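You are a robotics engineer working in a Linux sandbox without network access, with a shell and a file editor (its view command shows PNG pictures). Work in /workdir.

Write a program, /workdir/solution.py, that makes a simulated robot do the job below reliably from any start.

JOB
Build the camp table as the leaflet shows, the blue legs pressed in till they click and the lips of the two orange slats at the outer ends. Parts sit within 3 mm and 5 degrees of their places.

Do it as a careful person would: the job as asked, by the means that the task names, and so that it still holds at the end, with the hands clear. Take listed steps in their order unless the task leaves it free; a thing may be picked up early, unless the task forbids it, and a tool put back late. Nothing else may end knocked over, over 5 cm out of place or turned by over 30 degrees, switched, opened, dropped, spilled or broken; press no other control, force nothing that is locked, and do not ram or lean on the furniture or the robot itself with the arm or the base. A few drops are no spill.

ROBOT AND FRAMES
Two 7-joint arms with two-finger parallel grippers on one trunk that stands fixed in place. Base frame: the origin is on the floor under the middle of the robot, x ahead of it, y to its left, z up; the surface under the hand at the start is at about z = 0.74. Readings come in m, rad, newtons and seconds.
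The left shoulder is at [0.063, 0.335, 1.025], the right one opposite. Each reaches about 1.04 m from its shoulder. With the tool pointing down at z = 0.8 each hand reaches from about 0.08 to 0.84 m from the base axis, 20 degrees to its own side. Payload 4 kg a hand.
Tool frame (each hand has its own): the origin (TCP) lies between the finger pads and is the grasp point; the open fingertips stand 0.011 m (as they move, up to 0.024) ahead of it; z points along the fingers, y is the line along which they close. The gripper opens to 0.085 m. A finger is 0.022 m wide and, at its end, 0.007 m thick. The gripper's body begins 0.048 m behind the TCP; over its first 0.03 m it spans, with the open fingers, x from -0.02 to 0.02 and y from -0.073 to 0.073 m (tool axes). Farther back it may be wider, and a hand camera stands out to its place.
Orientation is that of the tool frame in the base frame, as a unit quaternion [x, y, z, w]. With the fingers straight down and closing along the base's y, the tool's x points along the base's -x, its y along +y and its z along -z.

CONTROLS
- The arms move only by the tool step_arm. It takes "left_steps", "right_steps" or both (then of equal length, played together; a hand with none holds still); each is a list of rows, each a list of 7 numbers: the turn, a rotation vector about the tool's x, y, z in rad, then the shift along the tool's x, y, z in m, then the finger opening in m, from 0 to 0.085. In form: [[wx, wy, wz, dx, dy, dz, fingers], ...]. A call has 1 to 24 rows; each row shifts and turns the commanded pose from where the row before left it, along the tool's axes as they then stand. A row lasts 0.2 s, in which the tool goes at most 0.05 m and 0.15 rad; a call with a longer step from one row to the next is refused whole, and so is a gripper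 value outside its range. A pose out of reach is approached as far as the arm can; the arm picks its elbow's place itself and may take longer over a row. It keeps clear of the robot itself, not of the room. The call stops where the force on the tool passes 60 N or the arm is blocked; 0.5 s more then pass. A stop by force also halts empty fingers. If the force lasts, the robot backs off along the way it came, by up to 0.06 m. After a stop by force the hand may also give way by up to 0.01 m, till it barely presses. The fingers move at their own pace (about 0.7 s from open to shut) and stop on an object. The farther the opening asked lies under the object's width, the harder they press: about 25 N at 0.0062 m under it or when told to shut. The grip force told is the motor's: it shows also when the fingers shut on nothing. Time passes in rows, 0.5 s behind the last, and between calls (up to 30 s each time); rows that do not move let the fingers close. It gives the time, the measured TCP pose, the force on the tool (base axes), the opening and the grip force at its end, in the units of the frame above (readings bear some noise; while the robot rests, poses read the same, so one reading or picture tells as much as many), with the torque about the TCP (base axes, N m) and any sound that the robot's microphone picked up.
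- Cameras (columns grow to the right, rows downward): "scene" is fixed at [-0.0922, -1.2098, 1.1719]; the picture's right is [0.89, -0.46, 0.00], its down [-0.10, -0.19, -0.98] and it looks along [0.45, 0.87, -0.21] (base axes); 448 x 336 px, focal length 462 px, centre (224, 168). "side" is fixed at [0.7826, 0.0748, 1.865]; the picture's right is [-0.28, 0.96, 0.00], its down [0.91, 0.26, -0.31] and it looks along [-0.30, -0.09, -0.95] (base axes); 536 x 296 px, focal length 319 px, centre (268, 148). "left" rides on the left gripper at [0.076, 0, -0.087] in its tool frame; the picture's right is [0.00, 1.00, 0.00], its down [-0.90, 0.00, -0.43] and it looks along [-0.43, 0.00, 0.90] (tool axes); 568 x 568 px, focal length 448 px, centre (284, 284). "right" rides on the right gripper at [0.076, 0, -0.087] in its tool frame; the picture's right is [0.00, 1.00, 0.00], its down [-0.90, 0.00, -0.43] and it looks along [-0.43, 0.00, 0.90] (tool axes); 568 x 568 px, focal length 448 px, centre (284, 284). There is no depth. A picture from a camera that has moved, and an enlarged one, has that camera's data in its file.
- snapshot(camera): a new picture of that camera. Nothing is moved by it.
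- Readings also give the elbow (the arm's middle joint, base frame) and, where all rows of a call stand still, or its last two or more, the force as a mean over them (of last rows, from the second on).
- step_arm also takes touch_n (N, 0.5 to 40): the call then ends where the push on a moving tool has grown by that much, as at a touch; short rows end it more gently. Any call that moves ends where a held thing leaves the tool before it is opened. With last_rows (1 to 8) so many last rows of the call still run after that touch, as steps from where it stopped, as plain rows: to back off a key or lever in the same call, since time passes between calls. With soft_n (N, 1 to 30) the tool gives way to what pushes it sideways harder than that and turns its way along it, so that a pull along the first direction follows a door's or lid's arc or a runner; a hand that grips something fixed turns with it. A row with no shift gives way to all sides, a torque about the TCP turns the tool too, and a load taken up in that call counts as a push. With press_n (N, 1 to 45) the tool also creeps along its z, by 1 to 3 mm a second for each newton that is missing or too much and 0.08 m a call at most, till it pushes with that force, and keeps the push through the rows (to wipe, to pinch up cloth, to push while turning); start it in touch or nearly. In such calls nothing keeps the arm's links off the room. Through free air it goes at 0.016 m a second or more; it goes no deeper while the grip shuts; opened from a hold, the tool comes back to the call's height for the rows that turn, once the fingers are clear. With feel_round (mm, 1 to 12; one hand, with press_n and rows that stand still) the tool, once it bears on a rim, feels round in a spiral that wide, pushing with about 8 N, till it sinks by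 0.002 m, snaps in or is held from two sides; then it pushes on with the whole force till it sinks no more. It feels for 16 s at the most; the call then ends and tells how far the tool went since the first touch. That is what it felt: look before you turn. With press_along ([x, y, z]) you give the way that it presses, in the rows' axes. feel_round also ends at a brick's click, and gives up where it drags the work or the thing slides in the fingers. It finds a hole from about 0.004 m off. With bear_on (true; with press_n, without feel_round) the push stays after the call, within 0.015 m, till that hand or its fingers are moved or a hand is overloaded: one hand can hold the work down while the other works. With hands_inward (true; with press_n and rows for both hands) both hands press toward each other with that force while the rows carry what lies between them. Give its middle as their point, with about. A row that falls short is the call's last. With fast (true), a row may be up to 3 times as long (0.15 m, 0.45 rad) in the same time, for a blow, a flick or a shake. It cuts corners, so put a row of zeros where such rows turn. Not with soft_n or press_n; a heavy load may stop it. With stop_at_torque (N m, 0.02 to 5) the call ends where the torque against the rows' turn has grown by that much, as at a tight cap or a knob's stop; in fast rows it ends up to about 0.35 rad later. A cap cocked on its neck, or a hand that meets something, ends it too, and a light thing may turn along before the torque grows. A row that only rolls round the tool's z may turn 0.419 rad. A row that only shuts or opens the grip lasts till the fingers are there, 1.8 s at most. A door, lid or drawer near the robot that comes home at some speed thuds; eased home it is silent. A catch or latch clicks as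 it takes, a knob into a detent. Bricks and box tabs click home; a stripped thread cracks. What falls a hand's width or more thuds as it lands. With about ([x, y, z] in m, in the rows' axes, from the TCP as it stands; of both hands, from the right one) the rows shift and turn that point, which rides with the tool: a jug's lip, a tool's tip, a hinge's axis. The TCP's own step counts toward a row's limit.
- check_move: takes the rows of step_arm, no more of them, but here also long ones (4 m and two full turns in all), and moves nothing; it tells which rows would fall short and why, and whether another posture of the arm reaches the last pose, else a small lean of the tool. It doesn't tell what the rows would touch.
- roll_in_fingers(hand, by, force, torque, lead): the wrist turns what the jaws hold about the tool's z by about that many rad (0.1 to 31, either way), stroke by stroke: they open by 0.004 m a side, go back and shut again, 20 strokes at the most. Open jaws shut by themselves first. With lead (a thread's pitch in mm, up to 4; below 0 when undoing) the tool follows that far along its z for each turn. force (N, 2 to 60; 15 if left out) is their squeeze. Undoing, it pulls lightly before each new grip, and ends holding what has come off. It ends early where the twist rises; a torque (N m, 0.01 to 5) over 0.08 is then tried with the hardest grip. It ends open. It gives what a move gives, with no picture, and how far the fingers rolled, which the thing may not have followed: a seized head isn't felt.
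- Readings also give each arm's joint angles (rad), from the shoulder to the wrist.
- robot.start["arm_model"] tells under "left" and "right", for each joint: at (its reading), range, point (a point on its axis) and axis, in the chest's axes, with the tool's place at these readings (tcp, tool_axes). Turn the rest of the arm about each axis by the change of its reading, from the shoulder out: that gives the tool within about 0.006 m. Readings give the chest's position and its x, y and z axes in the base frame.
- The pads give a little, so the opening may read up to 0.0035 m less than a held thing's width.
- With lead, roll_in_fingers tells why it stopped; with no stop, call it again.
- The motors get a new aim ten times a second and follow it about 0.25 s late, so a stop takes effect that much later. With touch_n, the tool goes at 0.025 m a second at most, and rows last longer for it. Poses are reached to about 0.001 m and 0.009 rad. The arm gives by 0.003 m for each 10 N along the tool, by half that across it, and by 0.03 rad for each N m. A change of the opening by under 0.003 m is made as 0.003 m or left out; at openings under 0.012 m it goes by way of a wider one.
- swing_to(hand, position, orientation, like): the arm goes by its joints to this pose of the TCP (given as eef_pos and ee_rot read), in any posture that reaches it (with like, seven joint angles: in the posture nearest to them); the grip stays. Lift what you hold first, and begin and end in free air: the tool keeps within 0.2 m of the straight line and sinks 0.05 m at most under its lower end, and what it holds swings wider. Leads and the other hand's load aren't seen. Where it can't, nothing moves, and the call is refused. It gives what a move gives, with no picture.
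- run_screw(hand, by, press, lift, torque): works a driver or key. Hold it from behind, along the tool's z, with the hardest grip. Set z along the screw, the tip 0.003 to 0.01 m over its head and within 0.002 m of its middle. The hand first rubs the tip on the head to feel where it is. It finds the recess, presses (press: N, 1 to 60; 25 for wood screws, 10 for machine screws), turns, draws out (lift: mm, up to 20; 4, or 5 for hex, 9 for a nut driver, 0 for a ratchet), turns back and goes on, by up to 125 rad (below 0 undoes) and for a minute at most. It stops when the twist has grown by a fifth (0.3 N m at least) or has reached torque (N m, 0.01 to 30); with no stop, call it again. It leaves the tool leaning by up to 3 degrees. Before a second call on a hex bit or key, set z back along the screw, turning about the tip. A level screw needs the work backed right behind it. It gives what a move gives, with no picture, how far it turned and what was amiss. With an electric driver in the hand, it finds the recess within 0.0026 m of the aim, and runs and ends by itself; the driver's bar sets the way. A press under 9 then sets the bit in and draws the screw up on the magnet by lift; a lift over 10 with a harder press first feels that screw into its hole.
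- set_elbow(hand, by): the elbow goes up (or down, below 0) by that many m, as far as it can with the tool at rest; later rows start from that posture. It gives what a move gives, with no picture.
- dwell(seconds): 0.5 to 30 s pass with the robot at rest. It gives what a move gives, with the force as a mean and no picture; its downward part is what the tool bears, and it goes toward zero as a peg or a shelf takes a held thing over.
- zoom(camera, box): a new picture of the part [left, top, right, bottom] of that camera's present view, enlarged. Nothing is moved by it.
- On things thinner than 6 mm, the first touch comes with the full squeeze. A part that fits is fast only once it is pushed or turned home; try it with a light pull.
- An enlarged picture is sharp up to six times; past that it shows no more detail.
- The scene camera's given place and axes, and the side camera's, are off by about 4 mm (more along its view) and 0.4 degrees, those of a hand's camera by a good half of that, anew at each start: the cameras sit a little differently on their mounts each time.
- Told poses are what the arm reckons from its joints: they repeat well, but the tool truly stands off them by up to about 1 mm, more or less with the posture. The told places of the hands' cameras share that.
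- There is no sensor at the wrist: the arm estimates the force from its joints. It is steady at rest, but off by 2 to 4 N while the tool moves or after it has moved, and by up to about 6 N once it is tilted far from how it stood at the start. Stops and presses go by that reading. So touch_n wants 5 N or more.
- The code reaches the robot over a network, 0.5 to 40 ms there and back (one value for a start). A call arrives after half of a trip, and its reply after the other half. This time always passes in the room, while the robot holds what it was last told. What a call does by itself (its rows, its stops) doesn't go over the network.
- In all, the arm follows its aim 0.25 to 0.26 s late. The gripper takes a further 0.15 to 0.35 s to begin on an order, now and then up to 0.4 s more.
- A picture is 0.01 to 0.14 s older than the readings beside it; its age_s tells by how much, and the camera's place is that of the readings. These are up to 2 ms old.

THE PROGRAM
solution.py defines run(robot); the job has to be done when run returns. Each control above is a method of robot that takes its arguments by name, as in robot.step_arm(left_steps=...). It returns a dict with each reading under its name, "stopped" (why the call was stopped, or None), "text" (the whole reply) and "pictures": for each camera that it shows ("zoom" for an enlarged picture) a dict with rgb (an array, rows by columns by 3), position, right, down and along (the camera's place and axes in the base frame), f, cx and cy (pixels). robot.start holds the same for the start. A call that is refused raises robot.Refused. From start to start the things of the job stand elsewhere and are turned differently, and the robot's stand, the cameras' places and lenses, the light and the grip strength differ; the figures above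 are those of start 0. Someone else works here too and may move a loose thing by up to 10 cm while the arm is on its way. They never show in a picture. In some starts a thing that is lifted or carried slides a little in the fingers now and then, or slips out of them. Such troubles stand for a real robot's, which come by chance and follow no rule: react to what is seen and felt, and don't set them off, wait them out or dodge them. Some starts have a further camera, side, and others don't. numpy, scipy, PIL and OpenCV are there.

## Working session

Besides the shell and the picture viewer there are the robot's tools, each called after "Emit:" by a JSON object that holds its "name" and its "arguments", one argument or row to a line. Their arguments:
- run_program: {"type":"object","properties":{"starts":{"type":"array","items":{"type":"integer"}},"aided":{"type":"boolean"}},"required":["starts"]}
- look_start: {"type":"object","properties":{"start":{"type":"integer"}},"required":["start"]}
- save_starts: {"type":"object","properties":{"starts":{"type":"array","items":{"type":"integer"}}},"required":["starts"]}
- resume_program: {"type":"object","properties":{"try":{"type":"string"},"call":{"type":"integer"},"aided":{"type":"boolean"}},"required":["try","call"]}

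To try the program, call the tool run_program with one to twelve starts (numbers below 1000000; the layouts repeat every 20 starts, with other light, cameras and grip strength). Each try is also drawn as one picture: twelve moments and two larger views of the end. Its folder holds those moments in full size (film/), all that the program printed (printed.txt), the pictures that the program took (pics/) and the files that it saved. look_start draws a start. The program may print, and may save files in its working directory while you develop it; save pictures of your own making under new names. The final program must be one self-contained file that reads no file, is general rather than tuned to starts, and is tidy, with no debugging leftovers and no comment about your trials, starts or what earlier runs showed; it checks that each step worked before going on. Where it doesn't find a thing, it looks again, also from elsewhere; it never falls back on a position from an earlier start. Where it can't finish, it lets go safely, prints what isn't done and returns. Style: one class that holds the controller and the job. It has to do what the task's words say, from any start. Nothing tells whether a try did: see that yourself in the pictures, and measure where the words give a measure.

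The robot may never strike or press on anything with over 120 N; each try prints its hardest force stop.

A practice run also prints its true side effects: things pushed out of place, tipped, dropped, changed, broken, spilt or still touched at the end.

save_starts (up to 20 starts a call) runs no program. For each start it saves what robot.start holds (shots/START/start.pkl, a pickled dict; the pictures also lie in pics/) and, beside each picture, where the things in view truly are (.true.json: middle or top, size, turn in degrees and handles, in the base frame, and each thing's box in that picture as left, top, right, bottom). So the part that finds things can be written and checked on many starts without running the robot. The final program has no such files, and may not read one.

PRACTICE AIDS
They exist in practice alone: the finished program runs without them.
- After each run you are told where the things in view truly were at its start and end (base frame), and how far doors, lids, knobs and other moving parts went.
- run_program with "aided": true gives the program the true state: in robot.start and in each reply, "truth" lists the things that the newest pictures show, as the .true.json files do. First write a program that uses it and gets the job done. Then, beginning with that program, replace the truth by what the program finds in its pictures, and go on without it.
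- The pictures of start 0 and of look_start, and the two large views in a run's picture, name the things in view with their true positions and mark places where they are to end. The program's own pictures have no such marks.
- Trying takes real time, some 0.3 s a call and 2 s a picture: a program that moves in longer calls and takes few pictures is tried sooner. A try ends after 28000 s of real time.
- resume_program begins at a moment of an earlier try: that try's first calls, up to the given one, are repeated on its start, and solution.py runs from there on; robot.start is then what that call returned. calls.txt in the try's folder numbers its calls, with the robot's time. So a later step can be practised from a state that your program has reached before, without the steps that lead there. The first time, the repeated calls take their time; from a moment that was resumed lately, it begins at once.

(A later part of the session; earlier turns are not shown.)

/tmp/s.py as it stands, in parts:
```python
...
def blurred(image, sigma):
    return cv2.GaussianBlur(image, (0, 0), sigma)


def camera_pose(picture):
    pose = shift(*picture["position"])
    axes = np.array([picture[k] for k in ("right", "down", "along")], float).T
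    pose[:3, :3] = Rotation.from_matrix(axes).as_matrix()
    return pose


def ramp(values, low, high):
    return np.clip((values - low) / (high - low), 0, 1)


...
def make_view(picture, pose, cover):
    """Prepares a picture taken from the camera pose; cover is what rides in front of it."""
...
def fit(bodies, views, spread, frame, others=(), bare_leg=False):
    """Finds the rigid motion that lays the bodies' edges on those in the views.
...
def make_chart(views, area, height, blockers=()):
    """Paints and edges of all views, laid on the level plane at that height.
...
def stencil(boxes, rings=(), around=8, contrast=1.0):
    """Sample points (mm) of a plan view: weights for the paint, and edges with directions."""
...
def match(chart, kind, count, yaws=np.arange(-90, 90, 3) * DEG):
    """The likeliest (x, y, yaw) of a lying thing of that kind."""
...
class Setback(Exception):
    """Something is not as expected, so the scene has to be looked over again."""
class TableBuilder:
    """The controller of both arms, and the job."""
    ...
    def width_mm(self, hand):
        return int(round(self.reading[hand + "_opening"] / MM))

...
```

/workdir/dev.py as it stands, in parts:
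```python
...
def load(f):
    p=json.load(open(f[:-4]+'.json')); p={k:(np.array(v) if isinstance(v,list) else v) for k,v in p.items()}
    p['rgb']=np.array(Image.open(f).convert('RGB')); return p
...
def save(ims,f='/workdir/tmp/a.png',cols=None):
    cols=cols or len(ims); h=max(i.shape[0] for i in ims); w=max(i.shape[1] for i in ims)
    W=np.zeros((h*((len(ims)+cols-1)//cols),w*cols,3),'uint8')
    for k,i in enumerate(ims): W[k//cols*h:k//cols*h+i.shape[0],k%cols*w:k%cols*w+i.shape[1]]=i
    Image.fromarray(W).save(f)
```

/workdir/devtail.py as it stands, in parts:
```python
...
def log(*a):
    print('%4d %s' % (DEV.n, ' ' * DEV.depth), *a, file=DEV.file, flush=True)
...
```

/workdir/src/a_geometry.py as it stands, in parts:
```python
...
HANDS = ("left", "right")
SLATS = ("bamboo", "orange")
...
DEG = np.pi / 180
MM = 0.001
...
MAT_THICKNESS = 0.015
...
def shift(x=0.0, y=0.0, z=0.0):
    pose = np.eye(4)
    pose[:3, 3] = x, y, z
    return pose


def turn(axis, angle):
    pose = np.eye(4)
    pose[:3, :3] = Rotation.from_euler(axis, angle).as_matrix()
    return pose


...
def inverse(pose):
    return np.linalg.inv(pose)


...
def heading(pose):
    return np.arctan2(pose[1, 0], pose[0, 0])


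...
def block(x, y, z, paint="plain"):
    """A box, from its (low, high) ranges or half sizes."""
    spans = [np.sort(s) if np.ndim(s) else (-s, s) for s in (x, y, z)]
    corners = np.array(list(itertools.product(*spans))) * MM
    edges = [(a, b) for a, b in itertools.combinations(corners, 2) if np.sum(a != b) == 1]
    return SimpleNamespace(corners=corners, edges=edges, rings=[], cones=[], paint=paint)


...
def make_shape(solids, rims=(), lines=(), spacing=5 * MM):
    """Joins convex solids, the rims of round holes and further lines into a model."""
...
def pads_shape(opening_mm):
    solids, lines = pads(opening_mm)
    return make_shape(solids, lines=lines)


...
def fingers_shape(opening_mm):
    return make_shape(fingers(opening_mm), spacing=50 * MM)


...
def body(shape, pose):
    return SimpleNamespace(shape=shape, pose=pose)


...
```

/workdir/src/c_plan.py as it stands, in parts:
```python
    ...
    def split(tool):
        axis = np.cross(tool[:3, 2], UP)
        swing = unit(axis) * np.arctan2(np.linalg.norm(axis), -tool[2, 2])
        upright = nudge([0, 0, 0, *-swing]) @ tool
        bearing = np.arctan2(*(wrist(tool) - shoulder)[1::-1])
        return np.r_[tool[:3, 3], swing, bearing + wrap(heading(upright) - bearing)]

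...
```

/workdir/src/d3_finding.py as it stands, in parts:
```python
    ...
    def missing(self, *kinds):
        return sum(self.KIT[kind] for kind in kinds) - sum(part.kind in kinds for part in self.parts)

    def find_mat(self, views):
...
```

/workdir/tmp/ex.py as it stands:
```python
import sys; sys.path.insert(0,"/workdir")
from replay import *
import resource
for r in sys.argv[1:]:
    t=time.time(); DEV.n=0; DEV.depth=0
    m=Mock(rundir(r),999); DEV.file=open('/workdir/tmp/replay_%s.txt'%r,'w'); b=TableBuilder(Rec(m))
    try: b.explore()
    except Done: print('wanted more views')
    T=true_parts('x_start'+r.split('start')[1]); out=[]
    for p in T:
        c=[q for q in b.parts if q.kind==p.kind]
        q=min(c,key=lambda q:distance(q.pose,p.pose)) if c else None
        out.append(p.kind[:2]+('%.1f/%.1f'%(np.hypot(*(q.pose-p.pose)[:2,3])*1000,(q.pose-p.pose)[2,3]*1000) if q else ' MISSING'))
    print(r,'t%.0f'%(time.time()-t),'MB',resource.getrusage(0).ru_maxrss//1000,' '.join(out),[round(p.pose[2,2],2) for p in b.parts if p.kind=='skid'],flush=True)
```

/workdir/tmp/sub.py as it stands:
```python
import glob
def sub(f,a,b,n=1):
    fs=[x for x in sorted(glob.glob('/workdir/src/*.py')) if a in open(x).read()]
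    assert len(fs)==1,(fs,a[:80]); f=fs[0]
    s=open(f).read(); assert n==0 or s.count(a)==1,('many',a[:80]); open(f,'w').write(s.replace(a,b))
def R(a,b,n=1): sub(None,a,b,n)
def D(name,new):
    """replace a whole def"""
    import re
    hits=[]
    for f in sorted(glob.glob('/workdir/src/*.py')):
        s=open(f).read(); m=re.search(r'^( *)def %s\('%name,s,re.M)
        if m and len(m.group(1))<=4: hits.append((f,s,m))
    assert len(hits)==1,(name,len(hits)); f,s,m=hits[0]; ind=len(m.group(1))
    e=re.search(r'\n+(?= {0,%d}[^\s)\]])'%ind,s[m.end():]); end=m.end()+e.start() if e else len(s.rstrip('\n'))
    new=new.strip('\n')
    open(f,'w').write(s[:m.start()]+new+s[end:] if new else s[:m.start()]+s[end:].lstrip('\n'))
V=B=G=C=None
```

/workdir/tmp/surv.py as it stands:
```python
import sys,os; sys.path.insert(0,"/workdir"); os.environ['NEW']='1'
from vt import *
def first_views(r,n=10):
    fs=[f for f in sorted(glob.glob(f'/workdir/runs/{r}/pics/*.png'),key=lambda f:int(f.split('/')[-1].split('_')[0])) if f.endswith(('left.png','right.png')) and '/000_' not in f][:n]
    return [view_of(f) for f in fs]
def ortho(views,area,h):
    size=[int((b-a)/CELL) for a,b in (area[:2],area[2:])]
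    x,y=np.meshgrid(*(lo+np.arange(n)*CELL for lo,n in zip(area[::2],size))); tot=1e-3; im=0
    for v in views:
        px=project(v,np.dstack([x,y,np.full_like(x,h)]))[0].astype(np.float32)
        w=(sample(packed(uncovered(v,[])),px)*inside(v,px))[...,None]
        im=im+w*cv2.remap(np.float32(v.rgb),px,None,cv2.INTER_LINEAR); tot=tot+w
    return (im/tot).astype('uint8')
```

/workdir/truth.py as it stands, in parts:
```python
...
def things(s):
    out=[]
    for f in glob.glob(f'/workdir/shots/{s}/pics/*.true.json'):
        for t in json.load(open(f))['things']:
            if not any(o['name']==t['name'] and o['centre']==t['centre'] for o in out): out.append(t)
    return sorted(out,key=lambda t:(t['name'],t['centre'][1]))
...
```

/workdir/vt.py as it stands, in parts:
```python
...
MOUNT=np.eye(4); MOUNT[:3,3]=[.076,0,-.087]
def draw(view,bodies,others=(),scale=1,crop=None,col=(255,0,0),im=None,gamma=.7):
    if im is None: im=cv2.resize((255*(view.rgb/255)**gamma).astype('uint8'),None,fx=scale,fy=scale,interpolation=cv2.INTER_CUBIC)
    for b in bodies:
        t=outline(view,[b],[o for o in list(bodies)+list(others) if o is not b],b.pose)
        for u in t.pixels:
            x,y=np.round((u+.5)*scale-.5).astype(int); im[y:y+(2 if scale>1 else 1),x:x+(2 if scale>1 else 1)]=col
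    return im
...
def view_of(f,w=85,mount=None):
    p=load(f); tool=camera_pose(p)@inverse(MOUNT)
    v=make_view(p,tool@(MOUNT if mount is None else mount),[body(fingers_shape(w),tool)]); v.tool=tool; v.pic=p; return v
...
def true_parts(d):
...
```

```bash
cd /workdir && cat truth.py; python - <<'E'
import json,glob
names={}
for f in glob.glob('shots/*/pics/*.true.json')+glob.glob('shots/*/*.true.json'):
    d=json.load(open(f))
    for t in (d if isinstance(d,list) else d.get('things',[])):
        names.setdefault(t['name'],set()).add(tuple(t.get('size',[])))
for k,v in names.items(): print(k,len(v),sorted(v)[:4])
E
cd tmp; cat > m4.py <<'E'
from surv import *
b=TableBuilder.__new__(TableBuilder); b.table=.74
for r in sorted(glob.glob('/workdir/runs/0[12][0789]*')):
    r=os.path.basename(r)
    if r<'017': continue
    b.find_mat(first_views(r)); print(r,(b.mat.shape.corners.max(0)*2000)[:2].round(),end='; ',flush=True)
E
python m4.py
```

```text
import json,glob,pickle
def things(s):
    out=[]
    for f in glob.glob(f'/workdir/shots/{s}/pics/*.true.json'):
        for t in json.load(open(f))['things']:
            if not any(o['name']==t['name'] and o['centre']==t['centre'] for o in out): out.append(t)
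    return sorted(out,key=lambda t:(t['name'],t['centre'][1]))
if __name__=='__main__':
  for s in range(20):
    st=pickle.load(open(f'shots/{s}/start.pkl','rb'))
    print('==',s,st['left_eef_pos'],st['right_eef_pos'],st['chest position'],list(st['pictures']))
    for t in things(s):
        print('   ',t['name'],t['centre'],t['yaw'],t['tilt'],t['foot_top_z'], t['size'] if s==0 else '', {k:v for k,v in t.items() if k not in('name','centre','yaw','tilt','foot_top_z','size','box')} or '')
table spine 1 [(0.232, 0.044, 0.024)]
black table skid 1 [(0.024, 0.164, 0.024)]
pegged table rail 1 [(0.292, 0.018, 0.03)]
bamboo slat 1 [(0.038, 0.19, 0.012)]
orange edge slat 1 [(0.038, 0.19, 0.021)]
blue table leg 1 [(0.015, 0.015, 0.097)]
017_start69 [331. 883.]; 017_start70 [333. 882.]; 017_start71 [336. 879.]; 017_start72 [333. 885.]; 017_start73 [333. 888.]; 018_start69 [331. 882.]; 018_start70 [334. 882.]; 018_start71 [333. 879.]; 018_start72 [333. 885.]; 019_start80 [333. 882.]; 019_start81 [335. 886.]; 019_start82 [333. 879.]; 019_start84 [333. 882.]; 019_start86 [335. 887.]; 019_start87 [333. 881.]; 020_start85 [330. 879.]; 020_start88 [336. 886.]; 020_start93 [333. 876.]; 020_start94 [333. 882.]; 020_start95 [ 501. 1158.]; 020_start98 [333. 885.]; 
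```

```bash
cd /workdir && python - <<'E'
exec(open('/workdir/tmp/sub.py').read())
D('find_paints','''
def tones(rgb):
    """The logarithms of red and green, and how warm and how greenish each pixel is."""
    red, green, blue = np.moveaxis(np.log(blurred(np.float32(rgb), 1.0) + 4), 2, 0)
    return red, green, red - blue, green - (red + blue) / 2


def colour_cast(pictures):
    """A camera's excess of warmth and of green, going by the mat: the coolest green that abounds."""
    _, green, warmth, tint = tones(np.vstack([picture["rgb"] for picture in pictures]))
    mat = (tint > 0.045) & (tint < 0.16) & (green > np.log(70)) & (green < np.log(235))
    counts, bounds = np.histogram(warmth[mat], np.arange(-0.6, 0.2, 0.02))
    mat &= np.abs(warmth - bounds[np.argmax(counts > 0.4 * counts.max()) + 1]) < 0.08
    return (np.median(warmth[mat]) + 0.10, np.median(tint[mat]) - 0.10) if mat.mean() > 0.02 else (0, 0)


def find_paints(rgb, cast):
    """How well each pixel suits each colour."""
    red, green, warmth, tint = tones(rgb)
    glare = ramp(red, np.log(239), np.log(256))
    warmth, tint = warmth - (1 - glare) * cast[0], tint - (1 - glare) * cast[1]
    warm, cold = ramp(warmth + 0.04 * glare, 0.08, 0.20), ramp(warmth, -0.15, -0.32)
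    greenish = ramp(tint, 0.025, 0.065)
    orange = ramp(tint / np.maximum(warmth, 0.1), 0.14, 0.05)
    white = 0.7 * ramp(green, np.log(230), np.log(250)) * glare
    return {"plain": (1 - warm) * (1 - greenish), "mat": (1 - warm) * greenish * (1 - glare),
            "blue": cold, "warm": warm, "orange": np.maximum(warm * orange, white),
            "bamboo": np.maximum(warm * (1 - orange), white)}
''')
R('def make_view(picture, pose, cover):','def make_view(picture, pose, cover=(), cast=(0, 0)):')
R('f=picture["f"], cover=cover,','f=picture["f"], cover=list(cover),')
R('find_paints(rgb).items()','find_paints(rgb, cast).items()')
R('''        view = make_view(picture, tool @ self.mount[hand], [body(fingers_shape(self.width_mm(hand)), tool)])
''','''        cover = [body(fingers_shape(self.width_mm(hand)), tool)]
        view = make_view(picture, tool @ self.mount[hand], cover, self.cast[hand])
''')
R('self.told_mount, self.mount = {}, {}','self.told_mount, self.mount, self.cast = {}, {}, {}')
R('"""Finds how the camera truly sits on the hand, from the finger pads in its pictures."""','"""Finds the camera\'s colour cast and, from the finger pads, how it truly sits on the hand."""')
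R('[make_view(picture, told, []) for picture in pictures]','[make_view(picture, told) for picture in pictures]')
R('        self.told_mount[hand] = told\n','        self.told_mount[hand], self.cast[hand] = told, colour_cast(pictures)\n')
D('find_mat','''
    def find_mat(self, views):
        top = self.table + MAT_THICKNESS
        found = match(make_chart(views, self.AREA, top), "mat", 1, np.arange(-15, 16) * DEG)
        if not found:
            raise Setback("the mat is not seen")
        pose = shift(*found[0][:2], top) @ turn("z", found[0][2])
        self.mat = body(MAT, fit([body(MAT, pose)], views, (3, 3, 0, 0, 0, 0.5), pose).motion @ pose)
''')
R('RACK = make_shape(','MAT = make_shape([block(165, 440, (-MAT_THICKNESS / MM, 0))], spacing=1)\nRACK = make_shape(')
R('''    "leaflet": (stencil(''','''    "mat": (stencil([(-165, 165, -440, 440)], around=20), "mat"),
    "leaflet": (stencil(''')
E
cd tmp; cat >> surv.py <<'E'
def cast_views(r,n=10):
    fs=[f for f in sorted(glob.glob(f'/workdir/runs/{r}/pics/*.png'),key=lambda f:int(f.split('/')[-1].split('_')[0])) if f.endswith(('left.png','right.png')) and '/000_' not in f][:n]
    out=[];C={}
    for h in HANDS:
        P=[load(f) for f in fs if f.endswith(h+'.png')]; C[h]=colour_cast(P[:5])
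        for p in P:
            tool=camera_pose(p)@inverse(MOUNT); out.append(make_view(p,camera_pose(p),[body(fingers_shape(85),tool)],C[h]))
    return out,C
E
cat > m4.py <<'E'
from surv import *
import pickle
LEAF=pickle.load(open('leaf.pkl','rb'))
b=TableBuilder.__new__(TableBuilder); b.table=.74
_p=peaks
def peaks_(s,c,l): print('%.2f'%s.max(),end=' '); return _p(s,c,l)
import vt; vt.peaks=peaks_
for r in sorted(glob.glob('/workdir/runs/0[12][0789]*'))[::-1]:
    r=os.path.basename(r)
    if r<'018': continue
    V,C=cast_views(r); t=time.time(); b.find_mat(V); m=LEAF[int(r.split('start')[1])%20][0]
    print(r,np.round(list(C.values()),2).ravel(),((b.mat.pose-m)[:2,3]*1000).round(1),'%.1f'%((heading(b.mat.pose)-heading(m))/DEG),'t%.1f'%(time.time()-t),flush=True)
E
python m4.py
```

```text
1.64 020_start98 [-0.05 -0.01 -0.11 -0.01] [1.2 3.7] -0.1 t1.7
1.77 020_start95 [-0.23 -0.01 -0.06 -0.03] [-3.  -6.5] 0.3 t1.7
1.89 020_start94 [ 0.05  0.    0.1  -0.01] [-4.4 -4.7] -0.2 t1.7
1.69 020_start93 [-0.02 -0.01 -0.01 -0.01] [-4.1  1.1] 0.3 t1.7
1.74 020_start88 [ 0.06 -0.01 -0.03  0.01] [ 6.  -0.6] 0.1 t1.7
2.06 020_start85 [0.07 0.   0.09 0.01] [5.6 0.7] -0.0 t1.7
1.71 019_start87 [ 0.11 -0.01  0.05 -0.  ] [4.5 4.7] 0.4 t1.7
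1.77 019_start86 [ 0.01 -0.01  0.05 -0.02] [-5.4 -4.4] 0.1 t1.7
1.62 019_start84 [ 0.07 -0.01  0.03 -0.01] [0.7 1.9] 0.2 t1.8
1.76 019_start82 [-0.02  0.    0.02 -0.  ] [ 3.2 -1.1] -0.1 t1.8
1.69 019_start81 [-0.01 -0.01 -0.03 -0.03] [-2.3  4.3] -0.2 t1.8
1.85 019_start80 [-0.03 -0.02 -0.05 -0.01] [ 1.2 -1.8] 0.1 t1.9
1.63 018_start72 [ 0.05 -0.02  0.07 -0.02] [-7.9 -5.1] 0.3 t1.8
1.72 018_start71 [-0.02 -0.02 -0.02 -0.  ] [-4.5 -2.5] 0.1 t1.9
1.67 018_start70 [ 0.08 -0.01  0.03 -0.01] [-2.1  2.6] -0.0 t1.8
1.71 018_start69 [-0.01 -0.   -0.02 -0.01] [4.3 7.3] 0.1 t1.8
```

```bash
cd /workdir/tmp && cat > m4.py <<'E'
from surv import *
import pickle
b=TableBuilder.__new__(TableBuilder); b.table=.74
for r in sorted(glob.glob('/workdir/runs/0[12][0789]*'))[::-1]:
    r=os.path.basename(r)
    if r<'018': continue
    T=true_parts(r); L=[p for p in T if p.kind=='leg']; S=[p for p in T if p.kind in SLATS]
    a,c=S[0].pose,S[0].pose
    S.sort(key=lambda p:p.pose[1,3]); d=(S[-1].pose-S[0].pose)[:3,3]; yaw=np.arctan2(-d[0],d[1]); m=shift(*S[0].pose[:3,3])@turn('z',yaw)
    V,C=cast_views(r); b.find_mat(V); f=fit([b.mat],V,(1,1,0,0,0,.2),b.mat.pose)
    print(r,((inverse(m)@b.mat.pose)[:2,3]*1000).round(1),'%.1f'%((heading(b.mat.pose)-yaw)/DEG),'%.2f'%f.share,flush=True)
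E
python m4.py
```

```text
020_start98 [ 41.4 318.5] -0.0 0.53
020_start95 [ 42.7 315.2] 0.0 0.50
020_start94 [ 40.6 317.3] -0.2 0.57
020_start93 [ 36.6 318.1] 0.3 0.52
020_start88 [ 42.1 316. ] 0.2 0.46
020_start85 [ 42.5 318.5] -0.0 0.68
019_start87 [ 40.9 319.4] 0.4 0.44
019_start86 [ 39.5 317.6] -0.1 0.56
019_start84 [ 41.6 319.1] 0.1 0.48
019_start82 [ 42.7 313.2] 0.0 0.53
019_start81 [ 38.6 319.9] -0.2 0.48
019_start80 [ 39.9 316.5] -0.1 0.48
018_start72 [ 37.7 316.6] 0.1 0.54
018_start71 [ 40.1 319.5] 0.2 0.43
018_start70 [ 38.9 317.6] 0.0 0.61
018_start69 [ 41.9 321.5] 0.1 0.45
```

```bash
cd /workdir/tmp && cat >> surv.py <<'E'
def cal_views(r,n=10):
    fs=[f for f in sorted(glob.glob(f'/workdir/runs/{r}/pics/*.png'),key=lambda f:int(f.split('/')[-1].split('_')[0])) if f.endswith(('left.png','right.png')) and '/000_' not in f][:n]
    out=[]
    for h in HANDS:
        P=[load(f) for f in fs if f.endswith(h+'.png')]; C=colour_cast(P[:5])
        res=fit([body(pads_shape(85.1),np.eye(4))],[make_view(p,MOUNT) for p in P[:5]],(1.6, 1.6, 2.6, 0.25, 0.25, 0.25),MOUNT); M=inverse(res.motion)@MOUNT
        for p in P:
            tool=camera_pose(p)@inverse(MOUNT); out.append(make_view(p,tool@M,[body(fingers_shape(85),tool)],C))
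    return out
E
cat > m5.py <<'E'
from surv import *
from PIL import Image
b=TableBuilder.__new__(TableBuilder); b.table=.74
for r in ('020_start85','020_start98','019_start82','019_start87'):
    V=cal_views(r); b.find_mat(V); p=b.mat.pose
    for hx,hy in ((163,440),(164,440),(165,440),(166,440),(167,440),(165,437),(165,438),(165,439),(165,441),(165,442)):
        f=fit([body(make_shape([block(hx,hy,(-15,0))],spacing=1),p)],V,(2,2,0,0,0,.3),p); print('%.2f'%f.share,end=' ')
    print(r)
    if r=='020_start98': Image.fromarray(np.hstack([draw(V[i],[b.mat]) for i in (2,6)])).save('a.png')
E
python m5.py
```

```text
0.59 0.61 0.68 0.61 0.61 0.64 0.64 0.67 0.65 0.65 020_start85
0.55 0.61 0.64 0.60 0.56 0.56 0.57 0.65 0.56 0.56 020_start98
0.66 0.69 0.74 0.66 0.66 0.65 0.62 0.62 0.67 0.61 019_start82
0.47 0.51 0.54 0.46 0.44 0.53 0.58 0.66 0.53 0.54 019_start87
```

```bash
cd /workdir && (NEW=1 python tmp/ex.py 020_start95 020_start98 020_start94 020_start93 020_start88 020_start85 018_start69 018_start70 > tmp/e1.txt 2>&1 & NEW=1 python tmp/ex.py 019_start87 019_start86 019_start84 019_start82 019_start81 019_start80 018_start71 018_start72 > tmp/e2.txt 2>&1; wait); cat tmp/e1.txt tmp/e2.txt
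```

```text
020_start95 t59 MB 515 ba0.2/0.9 ba0.4/1.0 ba0.8/-0.7 ba1.0/-0.6 ba0.8/0.1 sk0.4/0.4 sk1.0/-1.5 le0.3/0.9 le0.8/1.1 le1.0/0.8 le0.7/0.9 or0.4/0.8 or0.6/-0.3 ra0.2/0.2 ra0.2/0.4 sp1.1/0.4 [np.float64(1.0), np.float64(0.99)]
020_start98 t55 MB 515 ba1.4/0.6 ba1.2/1.3 ba0.7/-0.0 ba1.0/0.3 ba0.7/0.2 sk1.4/0.1 sk1.1/0.7 le1.2/1.4 le1.6/1.0 le2.6/0.6 le1.2/0.7 or1.7/1.1 or1.1/0.9 ra1.5/0.9 ra1.5/0.6 sp2.3/1.1 [np.float64(0.99), np.float64(1.0)]
020_start94 t51 MB 515 ba0.2/-0.4 ba0.1/-0.4 ba0.6/-0.5 ba0.6/-0.6 ba0.6/-0.7 sk1.1/-0.8 sk0.4/-0.4 le0.8/0.2 le0.9/0.5 le1.2/0.2 le1.4/0.4 or0.6/0.3 or0.3/1.0 ra0.1/-0.5 ra0.1/-0.5 sp0.5/0.6 [np.float64(0.99), np.float64(0.99)]
020_start93 t47 MB 515 ba1.2/-1.0 ba1.2/-1.4 ba1.7/0.1 ba1.9/0.0 ba2.0/-0.5 sk1.2/-0.5 sk1.6/-0.8 le1.1/1.7 le1.5/1.5 le2.1/1.5 le2.1/1.0 or1.2/0.4 or1.6/1.2 ra1.5/-0.8 ra1.3/-1.2 sp1.6/-0.2 [np.float64(0.99), np.float64(1.0)]
020_start88 t53 MB 515 ba0.5/0.2 ba0.7/-0.1 ba1.2/0.0 ba0.6/0.7 ba1.2/0.4 sk0.9/0.3 sk1.2/0.6 le1.0/0.5 le0.7/1.0 le0.9/1.2 le1.2/1.0 or0.8/0.8 or0.6/0.5 ra0.9/-0.0 ra0.2/-0.2 sp0.7/-0.5 [np.float64(0.99), np.float64(1.0)]
020_start85 t49 MB 515 ba0.2/1.9 ba0.2/2.2 ba0.5/0.2 ba0.5/0.4 ba0.7/0.3 sk0.5/-0.6 sk0.6/-0.6 le0.4/1.4 le0.8/1.4 le1.0/1.7 le1.3/0.9 or0.3/2.4 or0.5/0.6 ra0.3/0.6 ra0.4/0.7 sp0.7/1.0 [np.float64(1.0), np.float64(0.99)]
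diverged at 37 snapshot step_arm
wanted more views
018_start69 t41 MB 515 ba0.5/0.8 ba0.6/0.2 ba0.4/-0.1 ba0.4/-0.3 ba68.4/-0.3 sk0.6/0.3 sk0.4/-0.4 le0.4/1.0 le0.3/1.4 le0.4/0.9 le0.6/0.9 or0.5/1.6 or0.6/0.0 ra0.8/-0.5 ra0.7/-0.5 sp0.4/-1.9 [np.float64(1.0), np.float64(1.0)]
018_start70 t36 MB 515 ba0.8/0.2 ba0.5/0.0 ba0.6/0.4 ba0.5/0.3 ba0.7/-0.1 sk0.4/-0.1 sk0.9/-1.5 le1.2/1.0 le0.2/0.9 le0.9/0.9 le0.6/0.9 or0.7/0.8 or0.3/1.0 ra0.5/-0.1 ra0.8/0.2 sp0.6/-0.1 [np.float64(1.0), np.float64(0.99)]
019_start87 t48 MB 380 ba0.3/1.4 ba0.5/1.6 ba1.0/-0.1 ba1.2/-0.3 ba1.2/-0.1 sk0.3/0.3 sk1.3/-0.3 le0.9/1.0 le0.4/1.2 le0.8/1.1 le0.6/1.4 or0.4/1.7 or1.0/0.3 ra0.7/-0.1 ra0.5/0.1 sp1.2/1.4 [np.float64(0.99), np.float64(1.0)]
019_start86 t43 MB 397 ba1.0/1.1 ba1.6/0.8 ba1.7/0.3 ba1.3/0.3 ba1.6/0.1 sk2.2/-1.1 sk2.3/-0.6 le1.4/1.6 le1.6/1.6 le2.6/1.6 le1.7/1.2 or1.6/2.0 or1.1/1.8 ra1.5/0.8 ra1.7/0.8 sp0.8/1.0 [np.float64(0.98), np.float64(0.99)]
019_start84 t44 MB 398 ba1.5/0.1 ba1.1/-0.0 ba0.6/0.3 ba1.3/0.5 ba1.0/-0.2 sk1.4/1.5 sk0.5/-0.7 le0.6/0.6 le0.5/0.5 le2.2/1.4 le1.0/1.3 or0.7/0.6 or0.7/1.0 ra0.2/-0.0 ra0.0/-0.2 sp0.8/0.4 [np.float64(1.0), np.float64(0.99)]
019_start82 t50 MB 398 ba0.9/0.6 ba0.5/0.7 ba0.9/0.1 ba0.4/0.1 ba0.8/0.4 sk1.2/1.0 sk0.6/1.6 le1.1/0.9 le1.2/0.6 le1.7/1.0 le1.4/0.8 or0.8/1.2 or0.6/0.5 ra0.4/-0.1 ra0.4/-0.1 sp0.7/0.7 [np.float64(0.01), np.float64(1.0)]
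019_start81 t47 MB 398 ba1.0/-0.7 ba1.1/-1.2 ba0.9/0.1 ba0.4/-0.5 ba0.1/-0.2 sk1.8/0.5 sk0.3/-0.8 le1.2/0.5 le1.9/0.9 le2.3/0.7 le2.0/0.4 or1.6/1.4 or0.3/0.4 ra0.2/-1.2 ra0.2/-1.9 sp0.8/-1.4 [np.float64(0.99), np.float64(1.0)]
019_start80 t54 MB 398 ba0.6/0.7 ba0.6/0.8 ba0.5/-0.5 ba0.5/-0.1 ba0.5/-0.0 sk0.9/-0.3 sk0.3/-2.1 le1.3/1.5 le0.4/1.3 le0.3/1.1 le1.0/1.0 or0.6/1.1 or0.6/0.3 ra0.6/0.0 ra0.7/0.1 sp0.6/0.3 [np.float64(0.98), np.float64(1.0)]
018_start71 t46 MB 398 ba0.3/1.1 ba0.2/0.9 ba1.0/0.3 ba1.0/0.3 ba1.0/0.0 sk0.4/1.0 sk0.2/-1.1 le0.7/1.4 le0.3/2.1 le0.2/1.8 le0.2/1.3 or0.1/1.9 or0.3/0.9 ra0.5/0.5 ra0.3/0.5 sp0.4/1.3 [np.float64(0.98), np.float64(0.99)]
018_start72 t46 MB 398 ba0.5/-0.5 ba0.5/-0.5 ba1.0/0.4 ba0.8/0.5 ba0.9/0.2 sk0.9/0.5 sk1.0/0.6 le1.1/0.5 le1.0/0.6 le0.8/0.6 le0.4/0.8 or0.4/-0.2 or1.1/1.1 ra0.4/0.1 ra0.7/0.0 sp1.1/0.5 [np.float64(1.0), np.float64(1.0)]
```

```bash
cd /workdir && grep -E 'bamboo|orange' tmp/replay_018_start69.txt | cut -c1-120 | tail -60; cd tmp; cat > m1.py <<'E'
from surv import *
out=[]
V=cal_views('018_start69'); c=make_chart(V,TableBuilder.AREA,.774)
out=[ortho(V,TableBuilder.AREA,.774),np.dstack([c.layers['warm']*255]*3).astype('uint8')]
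from PIL import Image
Image.fromarray(np.hstack(out)).resize((1200,960)).save('/workdir/tmp/a.png')
E
python m1.py
```

```text
  34    sfit orange v10 [360.3 -131.5 769.1|-0.1 -0.1 -1.6] d [0.7 0.4 0.1] 1.4 n1073 s0.49 
  34    weight 54 orange[360.3 -131.5 769.1|-0.1 -0.1 -1.6]
  34    sfit orange v10 [360.4 -131.6 769.3|-0.1 0.1 178.4] d [0.8 0.4 0.3] 1.4 n1079 s0.55 
  34    weight 68 orange[360.4 -131.6 769.3|-0.1 0.1 178.4]
  34    sfit orange v10 [356.3 -267.3 770.1|-0.3 0.0 -1.7] d [-0.3 -0.3  1.1] 1.7 n1404 s0.51 
  34    weight 439 orange[356.3 -267.3 770.1|-0.3 0.0 -1.7]
  34    sfit orange v10 [356.4 -267.4 770.1|0.3 0.0 178.3] d [-0.2 -0.4  1.1] 1.7 n1302 s0.61 
  34    weight 567 orange[356.4 -267.4 770.1|0.3 0.0 178.3]
  34    sfit orange v10 [358.3 -199.4 769.7|0.3 0.0 -1.8] d [ 1.7 -1.4  0.7] 1.3 n902 s0.61 
  34    weight 74 orange[358.3 -199.4 769.7|0.3 0.0 -1.8]
  34    sfit orange v10 [358.4 -199.5 770.0|-0.5 0.0 178.3] d [ 1.8 -1.5  1. ] 1.4 n1063 s0.65 
  34    weight 87 orange[358.4 -199.5 770.0|-0.5 0.0 178.3]
  34    sfit orange v10 [373.1 318.7 769.0|0.3 0.3 -1.7] d [ 1.5  0.7 -0. ] 1.8 n826 s0.51 
  34    weight 122 orange[373.1 318.7 769.0|0.3 0.3 -1.7]
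  34    sfit orange v10 [373.1 318.6 768.9|-0.5 -0.2 178.3] d [ 1.5  0.5 -0.1] 1.8 n789 s0.62 
  34    weight 161 orange[373.1 318.6 768.9|-0.5 -0.2 178.3]
  34    sfit orange v10 [374.9 386.7 768.8|-0.1 0.3 -1.6] d [ 0.3 -0.3 -0.2] 1.6 n822 s0.56 
  34    weight 197 orange[374.9 386.7 768.8|-0.1 0.3 -1.6]
  34    sfit orange v10 [374.9 386.6 768.8|0.0 -0.3 178.5] d [ 0.3 -0.5 -0.2] 1.6 n871 s0.51 
  34    weight 175 orange[374.9 386.6 768.8|0.0 -0.3 178.5]
  34    sfit orange v10 [371.2 250.4 768.2|0.2 -0.1 -1.6] d [-0.4 -1.6 -0.8] 1.6 n745 s0.56 
  34    weight 210 orange[371.2 250.4 768.2|0.2 -0.1 -1.6]
  34    sfit orange v10 [371.3 250.5 768.5|0.2 0.1 178.3] d [-0.3 -1.5 -0.5] 1.7 n923 s0.70 
  34    weight 372 orange[371.3 250.5 768.5|0.2 0.1 178.3]
  34    sfit orange v10 [339.8 -129.7 773.2|0.2 0.0 -1.6] d [1.3 2.3 4.2] 1.6 n995 s0.27 BAD
  34    sfit orange v10 [338.7 -131.0 769.5|-0.2 -0.2 178.4] d [0.1 0.9 0.5] 1.6 n986 s0.28 BAD
  34    sfit orange v10 [309.0 -198.0 769.8|0.4 0.0 -1.6] d [0.4 0.  0.8] 1.7 n792 s0.30 BAD
  34    sfit orange v10 [309.0 -198.1 770.2|-0.5 -0.1 178.4] d [ 0.5 -0.1  1.2] 1.7 n933 s0.36 
  34    sfit orange v10 [336.6 -198.8 769.8|0.4 0.1 -1.7] d [ 1.  -0.8  0.8] 1.4 n833 s0.38 
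  34    weight 24 orange[336.6 -198.8 769.8|0.4 0.1 -1.7]
  34    sfit orange v10 [358.4 -199.5 770.0|-0.5 0.0 178.3] d [22.8 -1.5  1. ] 1.4 n1063 s0.65 
  34    weight 87 orange[358.4 -199.5 770.0|-0.5 0.0 178.3]
  34    sfit orange v10 [310.3 -128.9 773.2|0.2 -0.0 -1.7] d [1.7 0.1 4.2] 1.3 n910 s0.21 BAD
  34    sfit orange v10 [309.0 -130.2 769.5|-0.1 -0.1 178.4] d [ 0.4 -1.2  0.5] 1.4 n885 s0.23 BAD
  34    sfit bamboo v10 [360.4 -131.5 769.2|-0.0 -0.1 -1.6] d [0.8 0.5 0.2] 1.4 n754 s0.69 
  34    weight 396 bamboo[360.4 -131.5 769.2|-0.0 -0.1 -1.6]
  34    sfit bamboo v10 [358.3 -199.4 769.8|0.2 -0.0 -1.7] d [ 1.8 -1.4  0.8] 1.3 n669 s0.80 
  34    weight 421 bamboo[358.3 -199.4 769.8|0.2 -0.0 -1.7]
  34    sfit bamboo v10 [373.1 318.7 768.9|0.2 0.2 -1.6] d [ 1.5  0.6 -0.1] 1.7 n554 s0.75 
  34    weight 311 bamboo[373.1 318.7 768.9|0.2 0.2 -1.6]
  34    sfit bamboo v10 [374.9 386.6 768.7|0.1 0.3 -1.6] d [ 0.3 -0.4 -0.3] 1.6 n582 s0.71 
  34    weight 300 bamboo[374.9 386.6 768.7|0.1 0.3 -1.6]
  34    sfit bamboo v10 [338.7 -131.0 769.4|0.1 0.3 -1.5] d [0.1 1.  0.4] 1.6 n700 s0.33 
  34    sfit bamboo v10 [308.9 -197.9 769.8|0.3 -0.0 -1.7] d [0.3 0.1 0.8] 1.7 n601 s0.39 
  34    weight 88 bamboo[308.9 -197.9 769.8|0.3 -0.0 -1.7]
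  34    sfit bamboo v10 [336.5 -198.8 769.8|0.3 0.1 -1.7] d [ 0.9 -0.8  0.8] 1.3 n625 s0.49 
  34    weight 159 bamboo[336.5 -198.8 769.8|0.3 0.1 -1.7]
  34    sfit bamboo v10 [309.1 -130.1 769.3|0.1 0.2 -1.6] d [ 0.5 -1.1  0.3] 1.4 n633 s0.26 BAD
```

View /workdir/tmp/a.png

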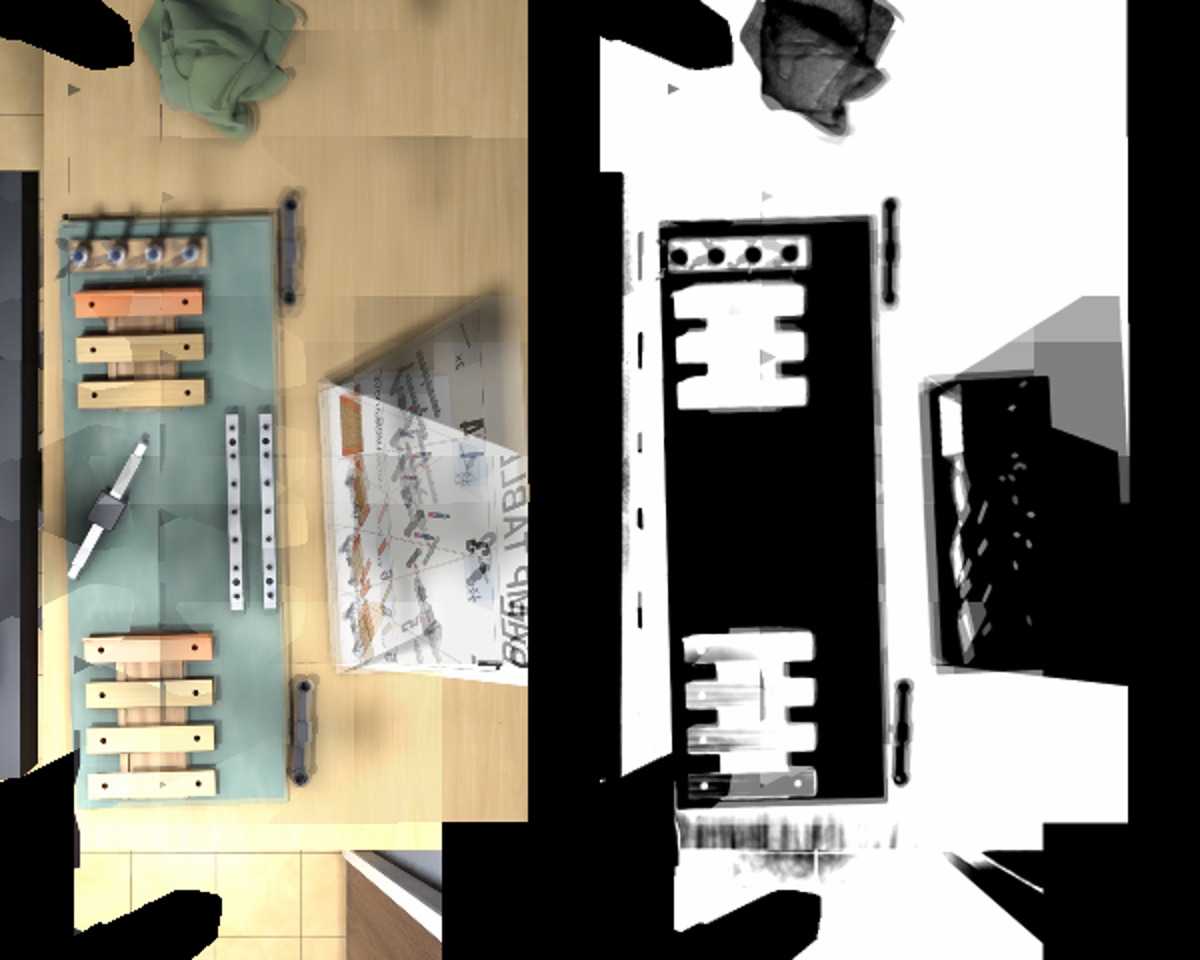

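```bash
cd /workdir && python - <<'E'
exec(open('/workdir/tmp/sub.py').read())
R('''"blue": cold, "warm": warm, "orange": np.maximum(warm * orange, white),
            "bamboo": np.maximum(warm * (1 - orange), white)}''','''"blue": cold, "warm": np.maximum(warm, white), "orange": np.maximum(warm * orange, white),
            "bamboo": np.maximum(warm * (1 - orange), white)}''')
R('''self.missing(*SLATS if kind in SLATS else [kind]) + 3''','''3 * self.missing(*SLATS if kind in SLATS else [kind]) // 2 + 3''')
E
(NEW=1 python tmp/ex.py 018_start69 020_start95 020_start98  > tmp/e1.txt 2>&1 & NEW=1 python tmp/ex.py 019_start87 019_start86 019_start84  > tmp/e2.txt 2>&1; wait); cat tmp/e1.txt tmp/e2.txt; python - <<'E'
from truth import things
for t in things(3): print(t['name'],t['centre'],t['yaw'],t['tilt'])
E
ls runs/005_start23/pics | head -30
```

```text
018_start69 t54 MB 386 ba0.5/0.8 ba0.6/0.2 ba0.4/-0.1 ba0.4/-0.3 ba0.4/-0.2 sk0.6/0.3 sk0.4/-0.4 le0.4/1.0 le0.3/1.4 le0.4/0.9 le0.6/0.9 or0.5/1.6 or0.6/0.0 ra0.8/-0.5 ra0.7/-0.5 sp0.4/-1.9 [np.float64(1.0), np.float64(1.0)]
020_start95 t54 MB 395 ba0.2/0.9 ba0.4/1.0 ba0.8/-0.7 ba1.0/-0.5 ba0.8/0.1 sk0.4/0.4 sk1.0/-1.5 le0.3/0.9 le0.8/1.1 le1.0/0.8 le0.7/0.9 or0.4/0.8 or0.6/-0.3 ra0.2/0.2 ra0.2/0.4 sp1.1/0.4 [np.float64(1.0), np.float64(0.99)]
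020_start98 t55 MB 395 ba1.4/0.6 ba1.2/1.3 ba0.7/-0.0 ba1.0/0.3 ba0.7/0.2 sk1.4/0.1 sk1.1/0.7 le1.2/1.4 le1.6/1.0 le2.6/0.6 le1.2/0.7 or1.7/1.1 or1.1/0.9 ra1.5/0.9 ra1.5/0.6 sp2.3/1.1 [np.float64(0.99), np.float64(1.0)]
019_start87 t57 MB 388 ba0.3/1.4 ba0.5/1.6 ba1.0/-0.1 ba1.2/-0.3 ba1.2/-0.1 sk0.3/0.3 sk1.3/-0.3 le0.9/1.0 le0.4/1.2 le0.8/1.1 le0.6/1.4 or0.4/1.7 or1.0/0.3 ra0.7/-0.1 ra0.5/0.1 sp1.2/1.4 [np.float64(0.99), np.float64(1.0)]
019_start86 t47 MB 398 ba1.0/1.1 ba1.6/0.8 ba1.7/0.3 ba1.3/0.3 ba1.6/0.1 sk2.2/-1.1 sk2.3/-0.6 le1.4/1.6 le1.6/1.6 le2.6/1.6 le1.7/1.2 or1.6/2.0 or1.1/1.8 ra1.5/0.8 ra1.7/0.8 sp0.8/1.0 [np.float64(0.98), np.float64(0.99)]
019_start84 t57 MB 400 ba1.5/0.1 ba1.1/-0.0 ba0.6/0.3 ba1.3/0.5 ba1.0/-0.2 sk1.4/1.5 sk0.5/-0.7 le0.6/0.6 le0.5/0.5 le2.2/1.4 le1.0/1.3 or0.7/0.6 or0.7/1.0 ra0.2/-0.0 ra0.0/-0.2 sp0.8/0.4 [np.float64(1.0), np.float64(0.99)]
bamboo slat [0.557, -0.148, 0.769] -91.0 0
bamboo slat [0.558, -0.08, 0.769] -91.0 0
bamboo slat [0.563, 0.37, 0.769] -91.0 0
bamboo slat [0.564, 0.438, 0.769] -91.0 0
bamboo slat [0.565, 0.506, 0.769] -91.0 0
black table skid [0.83, -0.196, 0.76] -120.0 6
black table skid [0.823, 0.437, 0.761] -101.0 7
blue table leg [0.635, -0.29, 0.813] -91.0 0
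blue table leg [0.525, -0.289, 0.813] -91.0 0
blue table leg [0.58, -0.289, 0.813] -91.0 0
blue table leg [0.47, -0.288, 0.813] -91.0 0
orange edge slat [0.556, -0.216, 0.773] -91.0 0
orange edge slat [0.563, 0.302, 0.773] -91.0 0
pegged table rail [0.787, 0.038, 0.749] 91.0 90
pegged table rail [0.695, 0.099, 0.77] -91.0 0
table spine [0.534, 0.044, 0.767] 35.0 0
000_left.json
000_left.png
000_right.json
000_right.png
000_scene.json
000_scene.png
000_side.json
000_side.png
002_left.json
002_left.png
003_right.json
003_right.png
005_left.json
005_left.png
006_right.json
006_right.png
009_left.json
009_left.png
011_left.json
011_left.png
```

Emit:
{"name": "look_start", "arguments": {
  "start": 3
}}

```text
clock: 0.0
left_eef_pos: [0.4305, 0.1616, 1.0713]
left_ee_rot: [0.0, 1.0, 0.0, 0.0]
left_contact_force: [0.0, 0.0, 0.0]
left_torque: [0.0, 0.0, 0.0]
left_opening: 0.0851
left_finger_force: 0.0
left_joint angles: [-0.192, 0.346, -0.871, 1.487, 0.264, 1.433, 2.456]
left_elbow: [0.1939, 0.3639, 1.4221]
right_eef_pos: [0.452, -0.3022, 1.1052]
right_ee_rot: [0.0, 1.0, 0.0, 0.001]
right_contact_force: [0.0, 0.0, 0.0]
right_torque: [0.0, 0.0, 0.0]
right_opening: 0.0851
right_finger_force: 0.0
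right_joint angles: [-0.787, 0.492, -1.393, 1.429, 0.485, 1.611, 2.58]
right_elbow: [0.189, -0.474, 1.3991]
chest position: [-0.0001, 0.0001, 1.0248]
chest axes: [[1.0, 0.0004, 0.0], [-0.0004, 1.0, 0.0], [0.0, 0.0, 1.0]]
pictures: runs/021_start3/pics/000_scene.png, runs/021_start3/pics/000_right.png, runs/021_start3/pics/000_left.png, runs/021_start3/pics/000_side.png
```

```bash
cd /workdir/tmp; cat > m1.py <<'E'
from surv import *
from PIL import Image
fs=[f for f in sorted(glob.glob('/workdir/runs/005_start23/pics/*.png')) if '/000_' not in f]
V=[view_of(f) for f in fs if f.endswith(('left.png','right.png'))]
a=cv2.resize(ortho(V,(.4,1.05,-.45,.6),.755),None,fx=2.3,fy=2.3)
s=np.array(Image.open('/workdir/runs/021_start3/pics/000_side.png').convert('RGB')); s=cv2.resize(s,(int(s.shape[1]*len(a)/2/s.shape[0]),len(a)//2))
t=np.array(Image.open('/workdir/runs/021_start3/pics/000_scene.png').convert('RGB')); t=cv2.resize(t,(s.shape[1],len(a)-len(s)))
Image.fromarray(np.hstack([a,np.vstack([s,t])])).save('/workdir/tmp/a.png')
import pickle; L=pickle.load(open('leaf.pkl','rb')); print(L[3])
E
python m1.py
```

```text
(array([[ 1.   ,  0.012,  0.   ,  0.602],
       [-0.012,  1.   ,  0.   ,  0.105],
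       [-0.   , -0.   ,  1.   ,  0.755],
       [ 0.   ,  0.   ,  0.   ,  1.   ]]), array([[ 0.976, -0.219,  0.   ,  0.84 ],
       [ 0.219,  0.976, -0.   ,  0.123],
       [-0.   ,  0.   ,  1.   ,  0.74 ],
       [ 0.   ,  0.   ,  0.   ,  1.   ]]))
```

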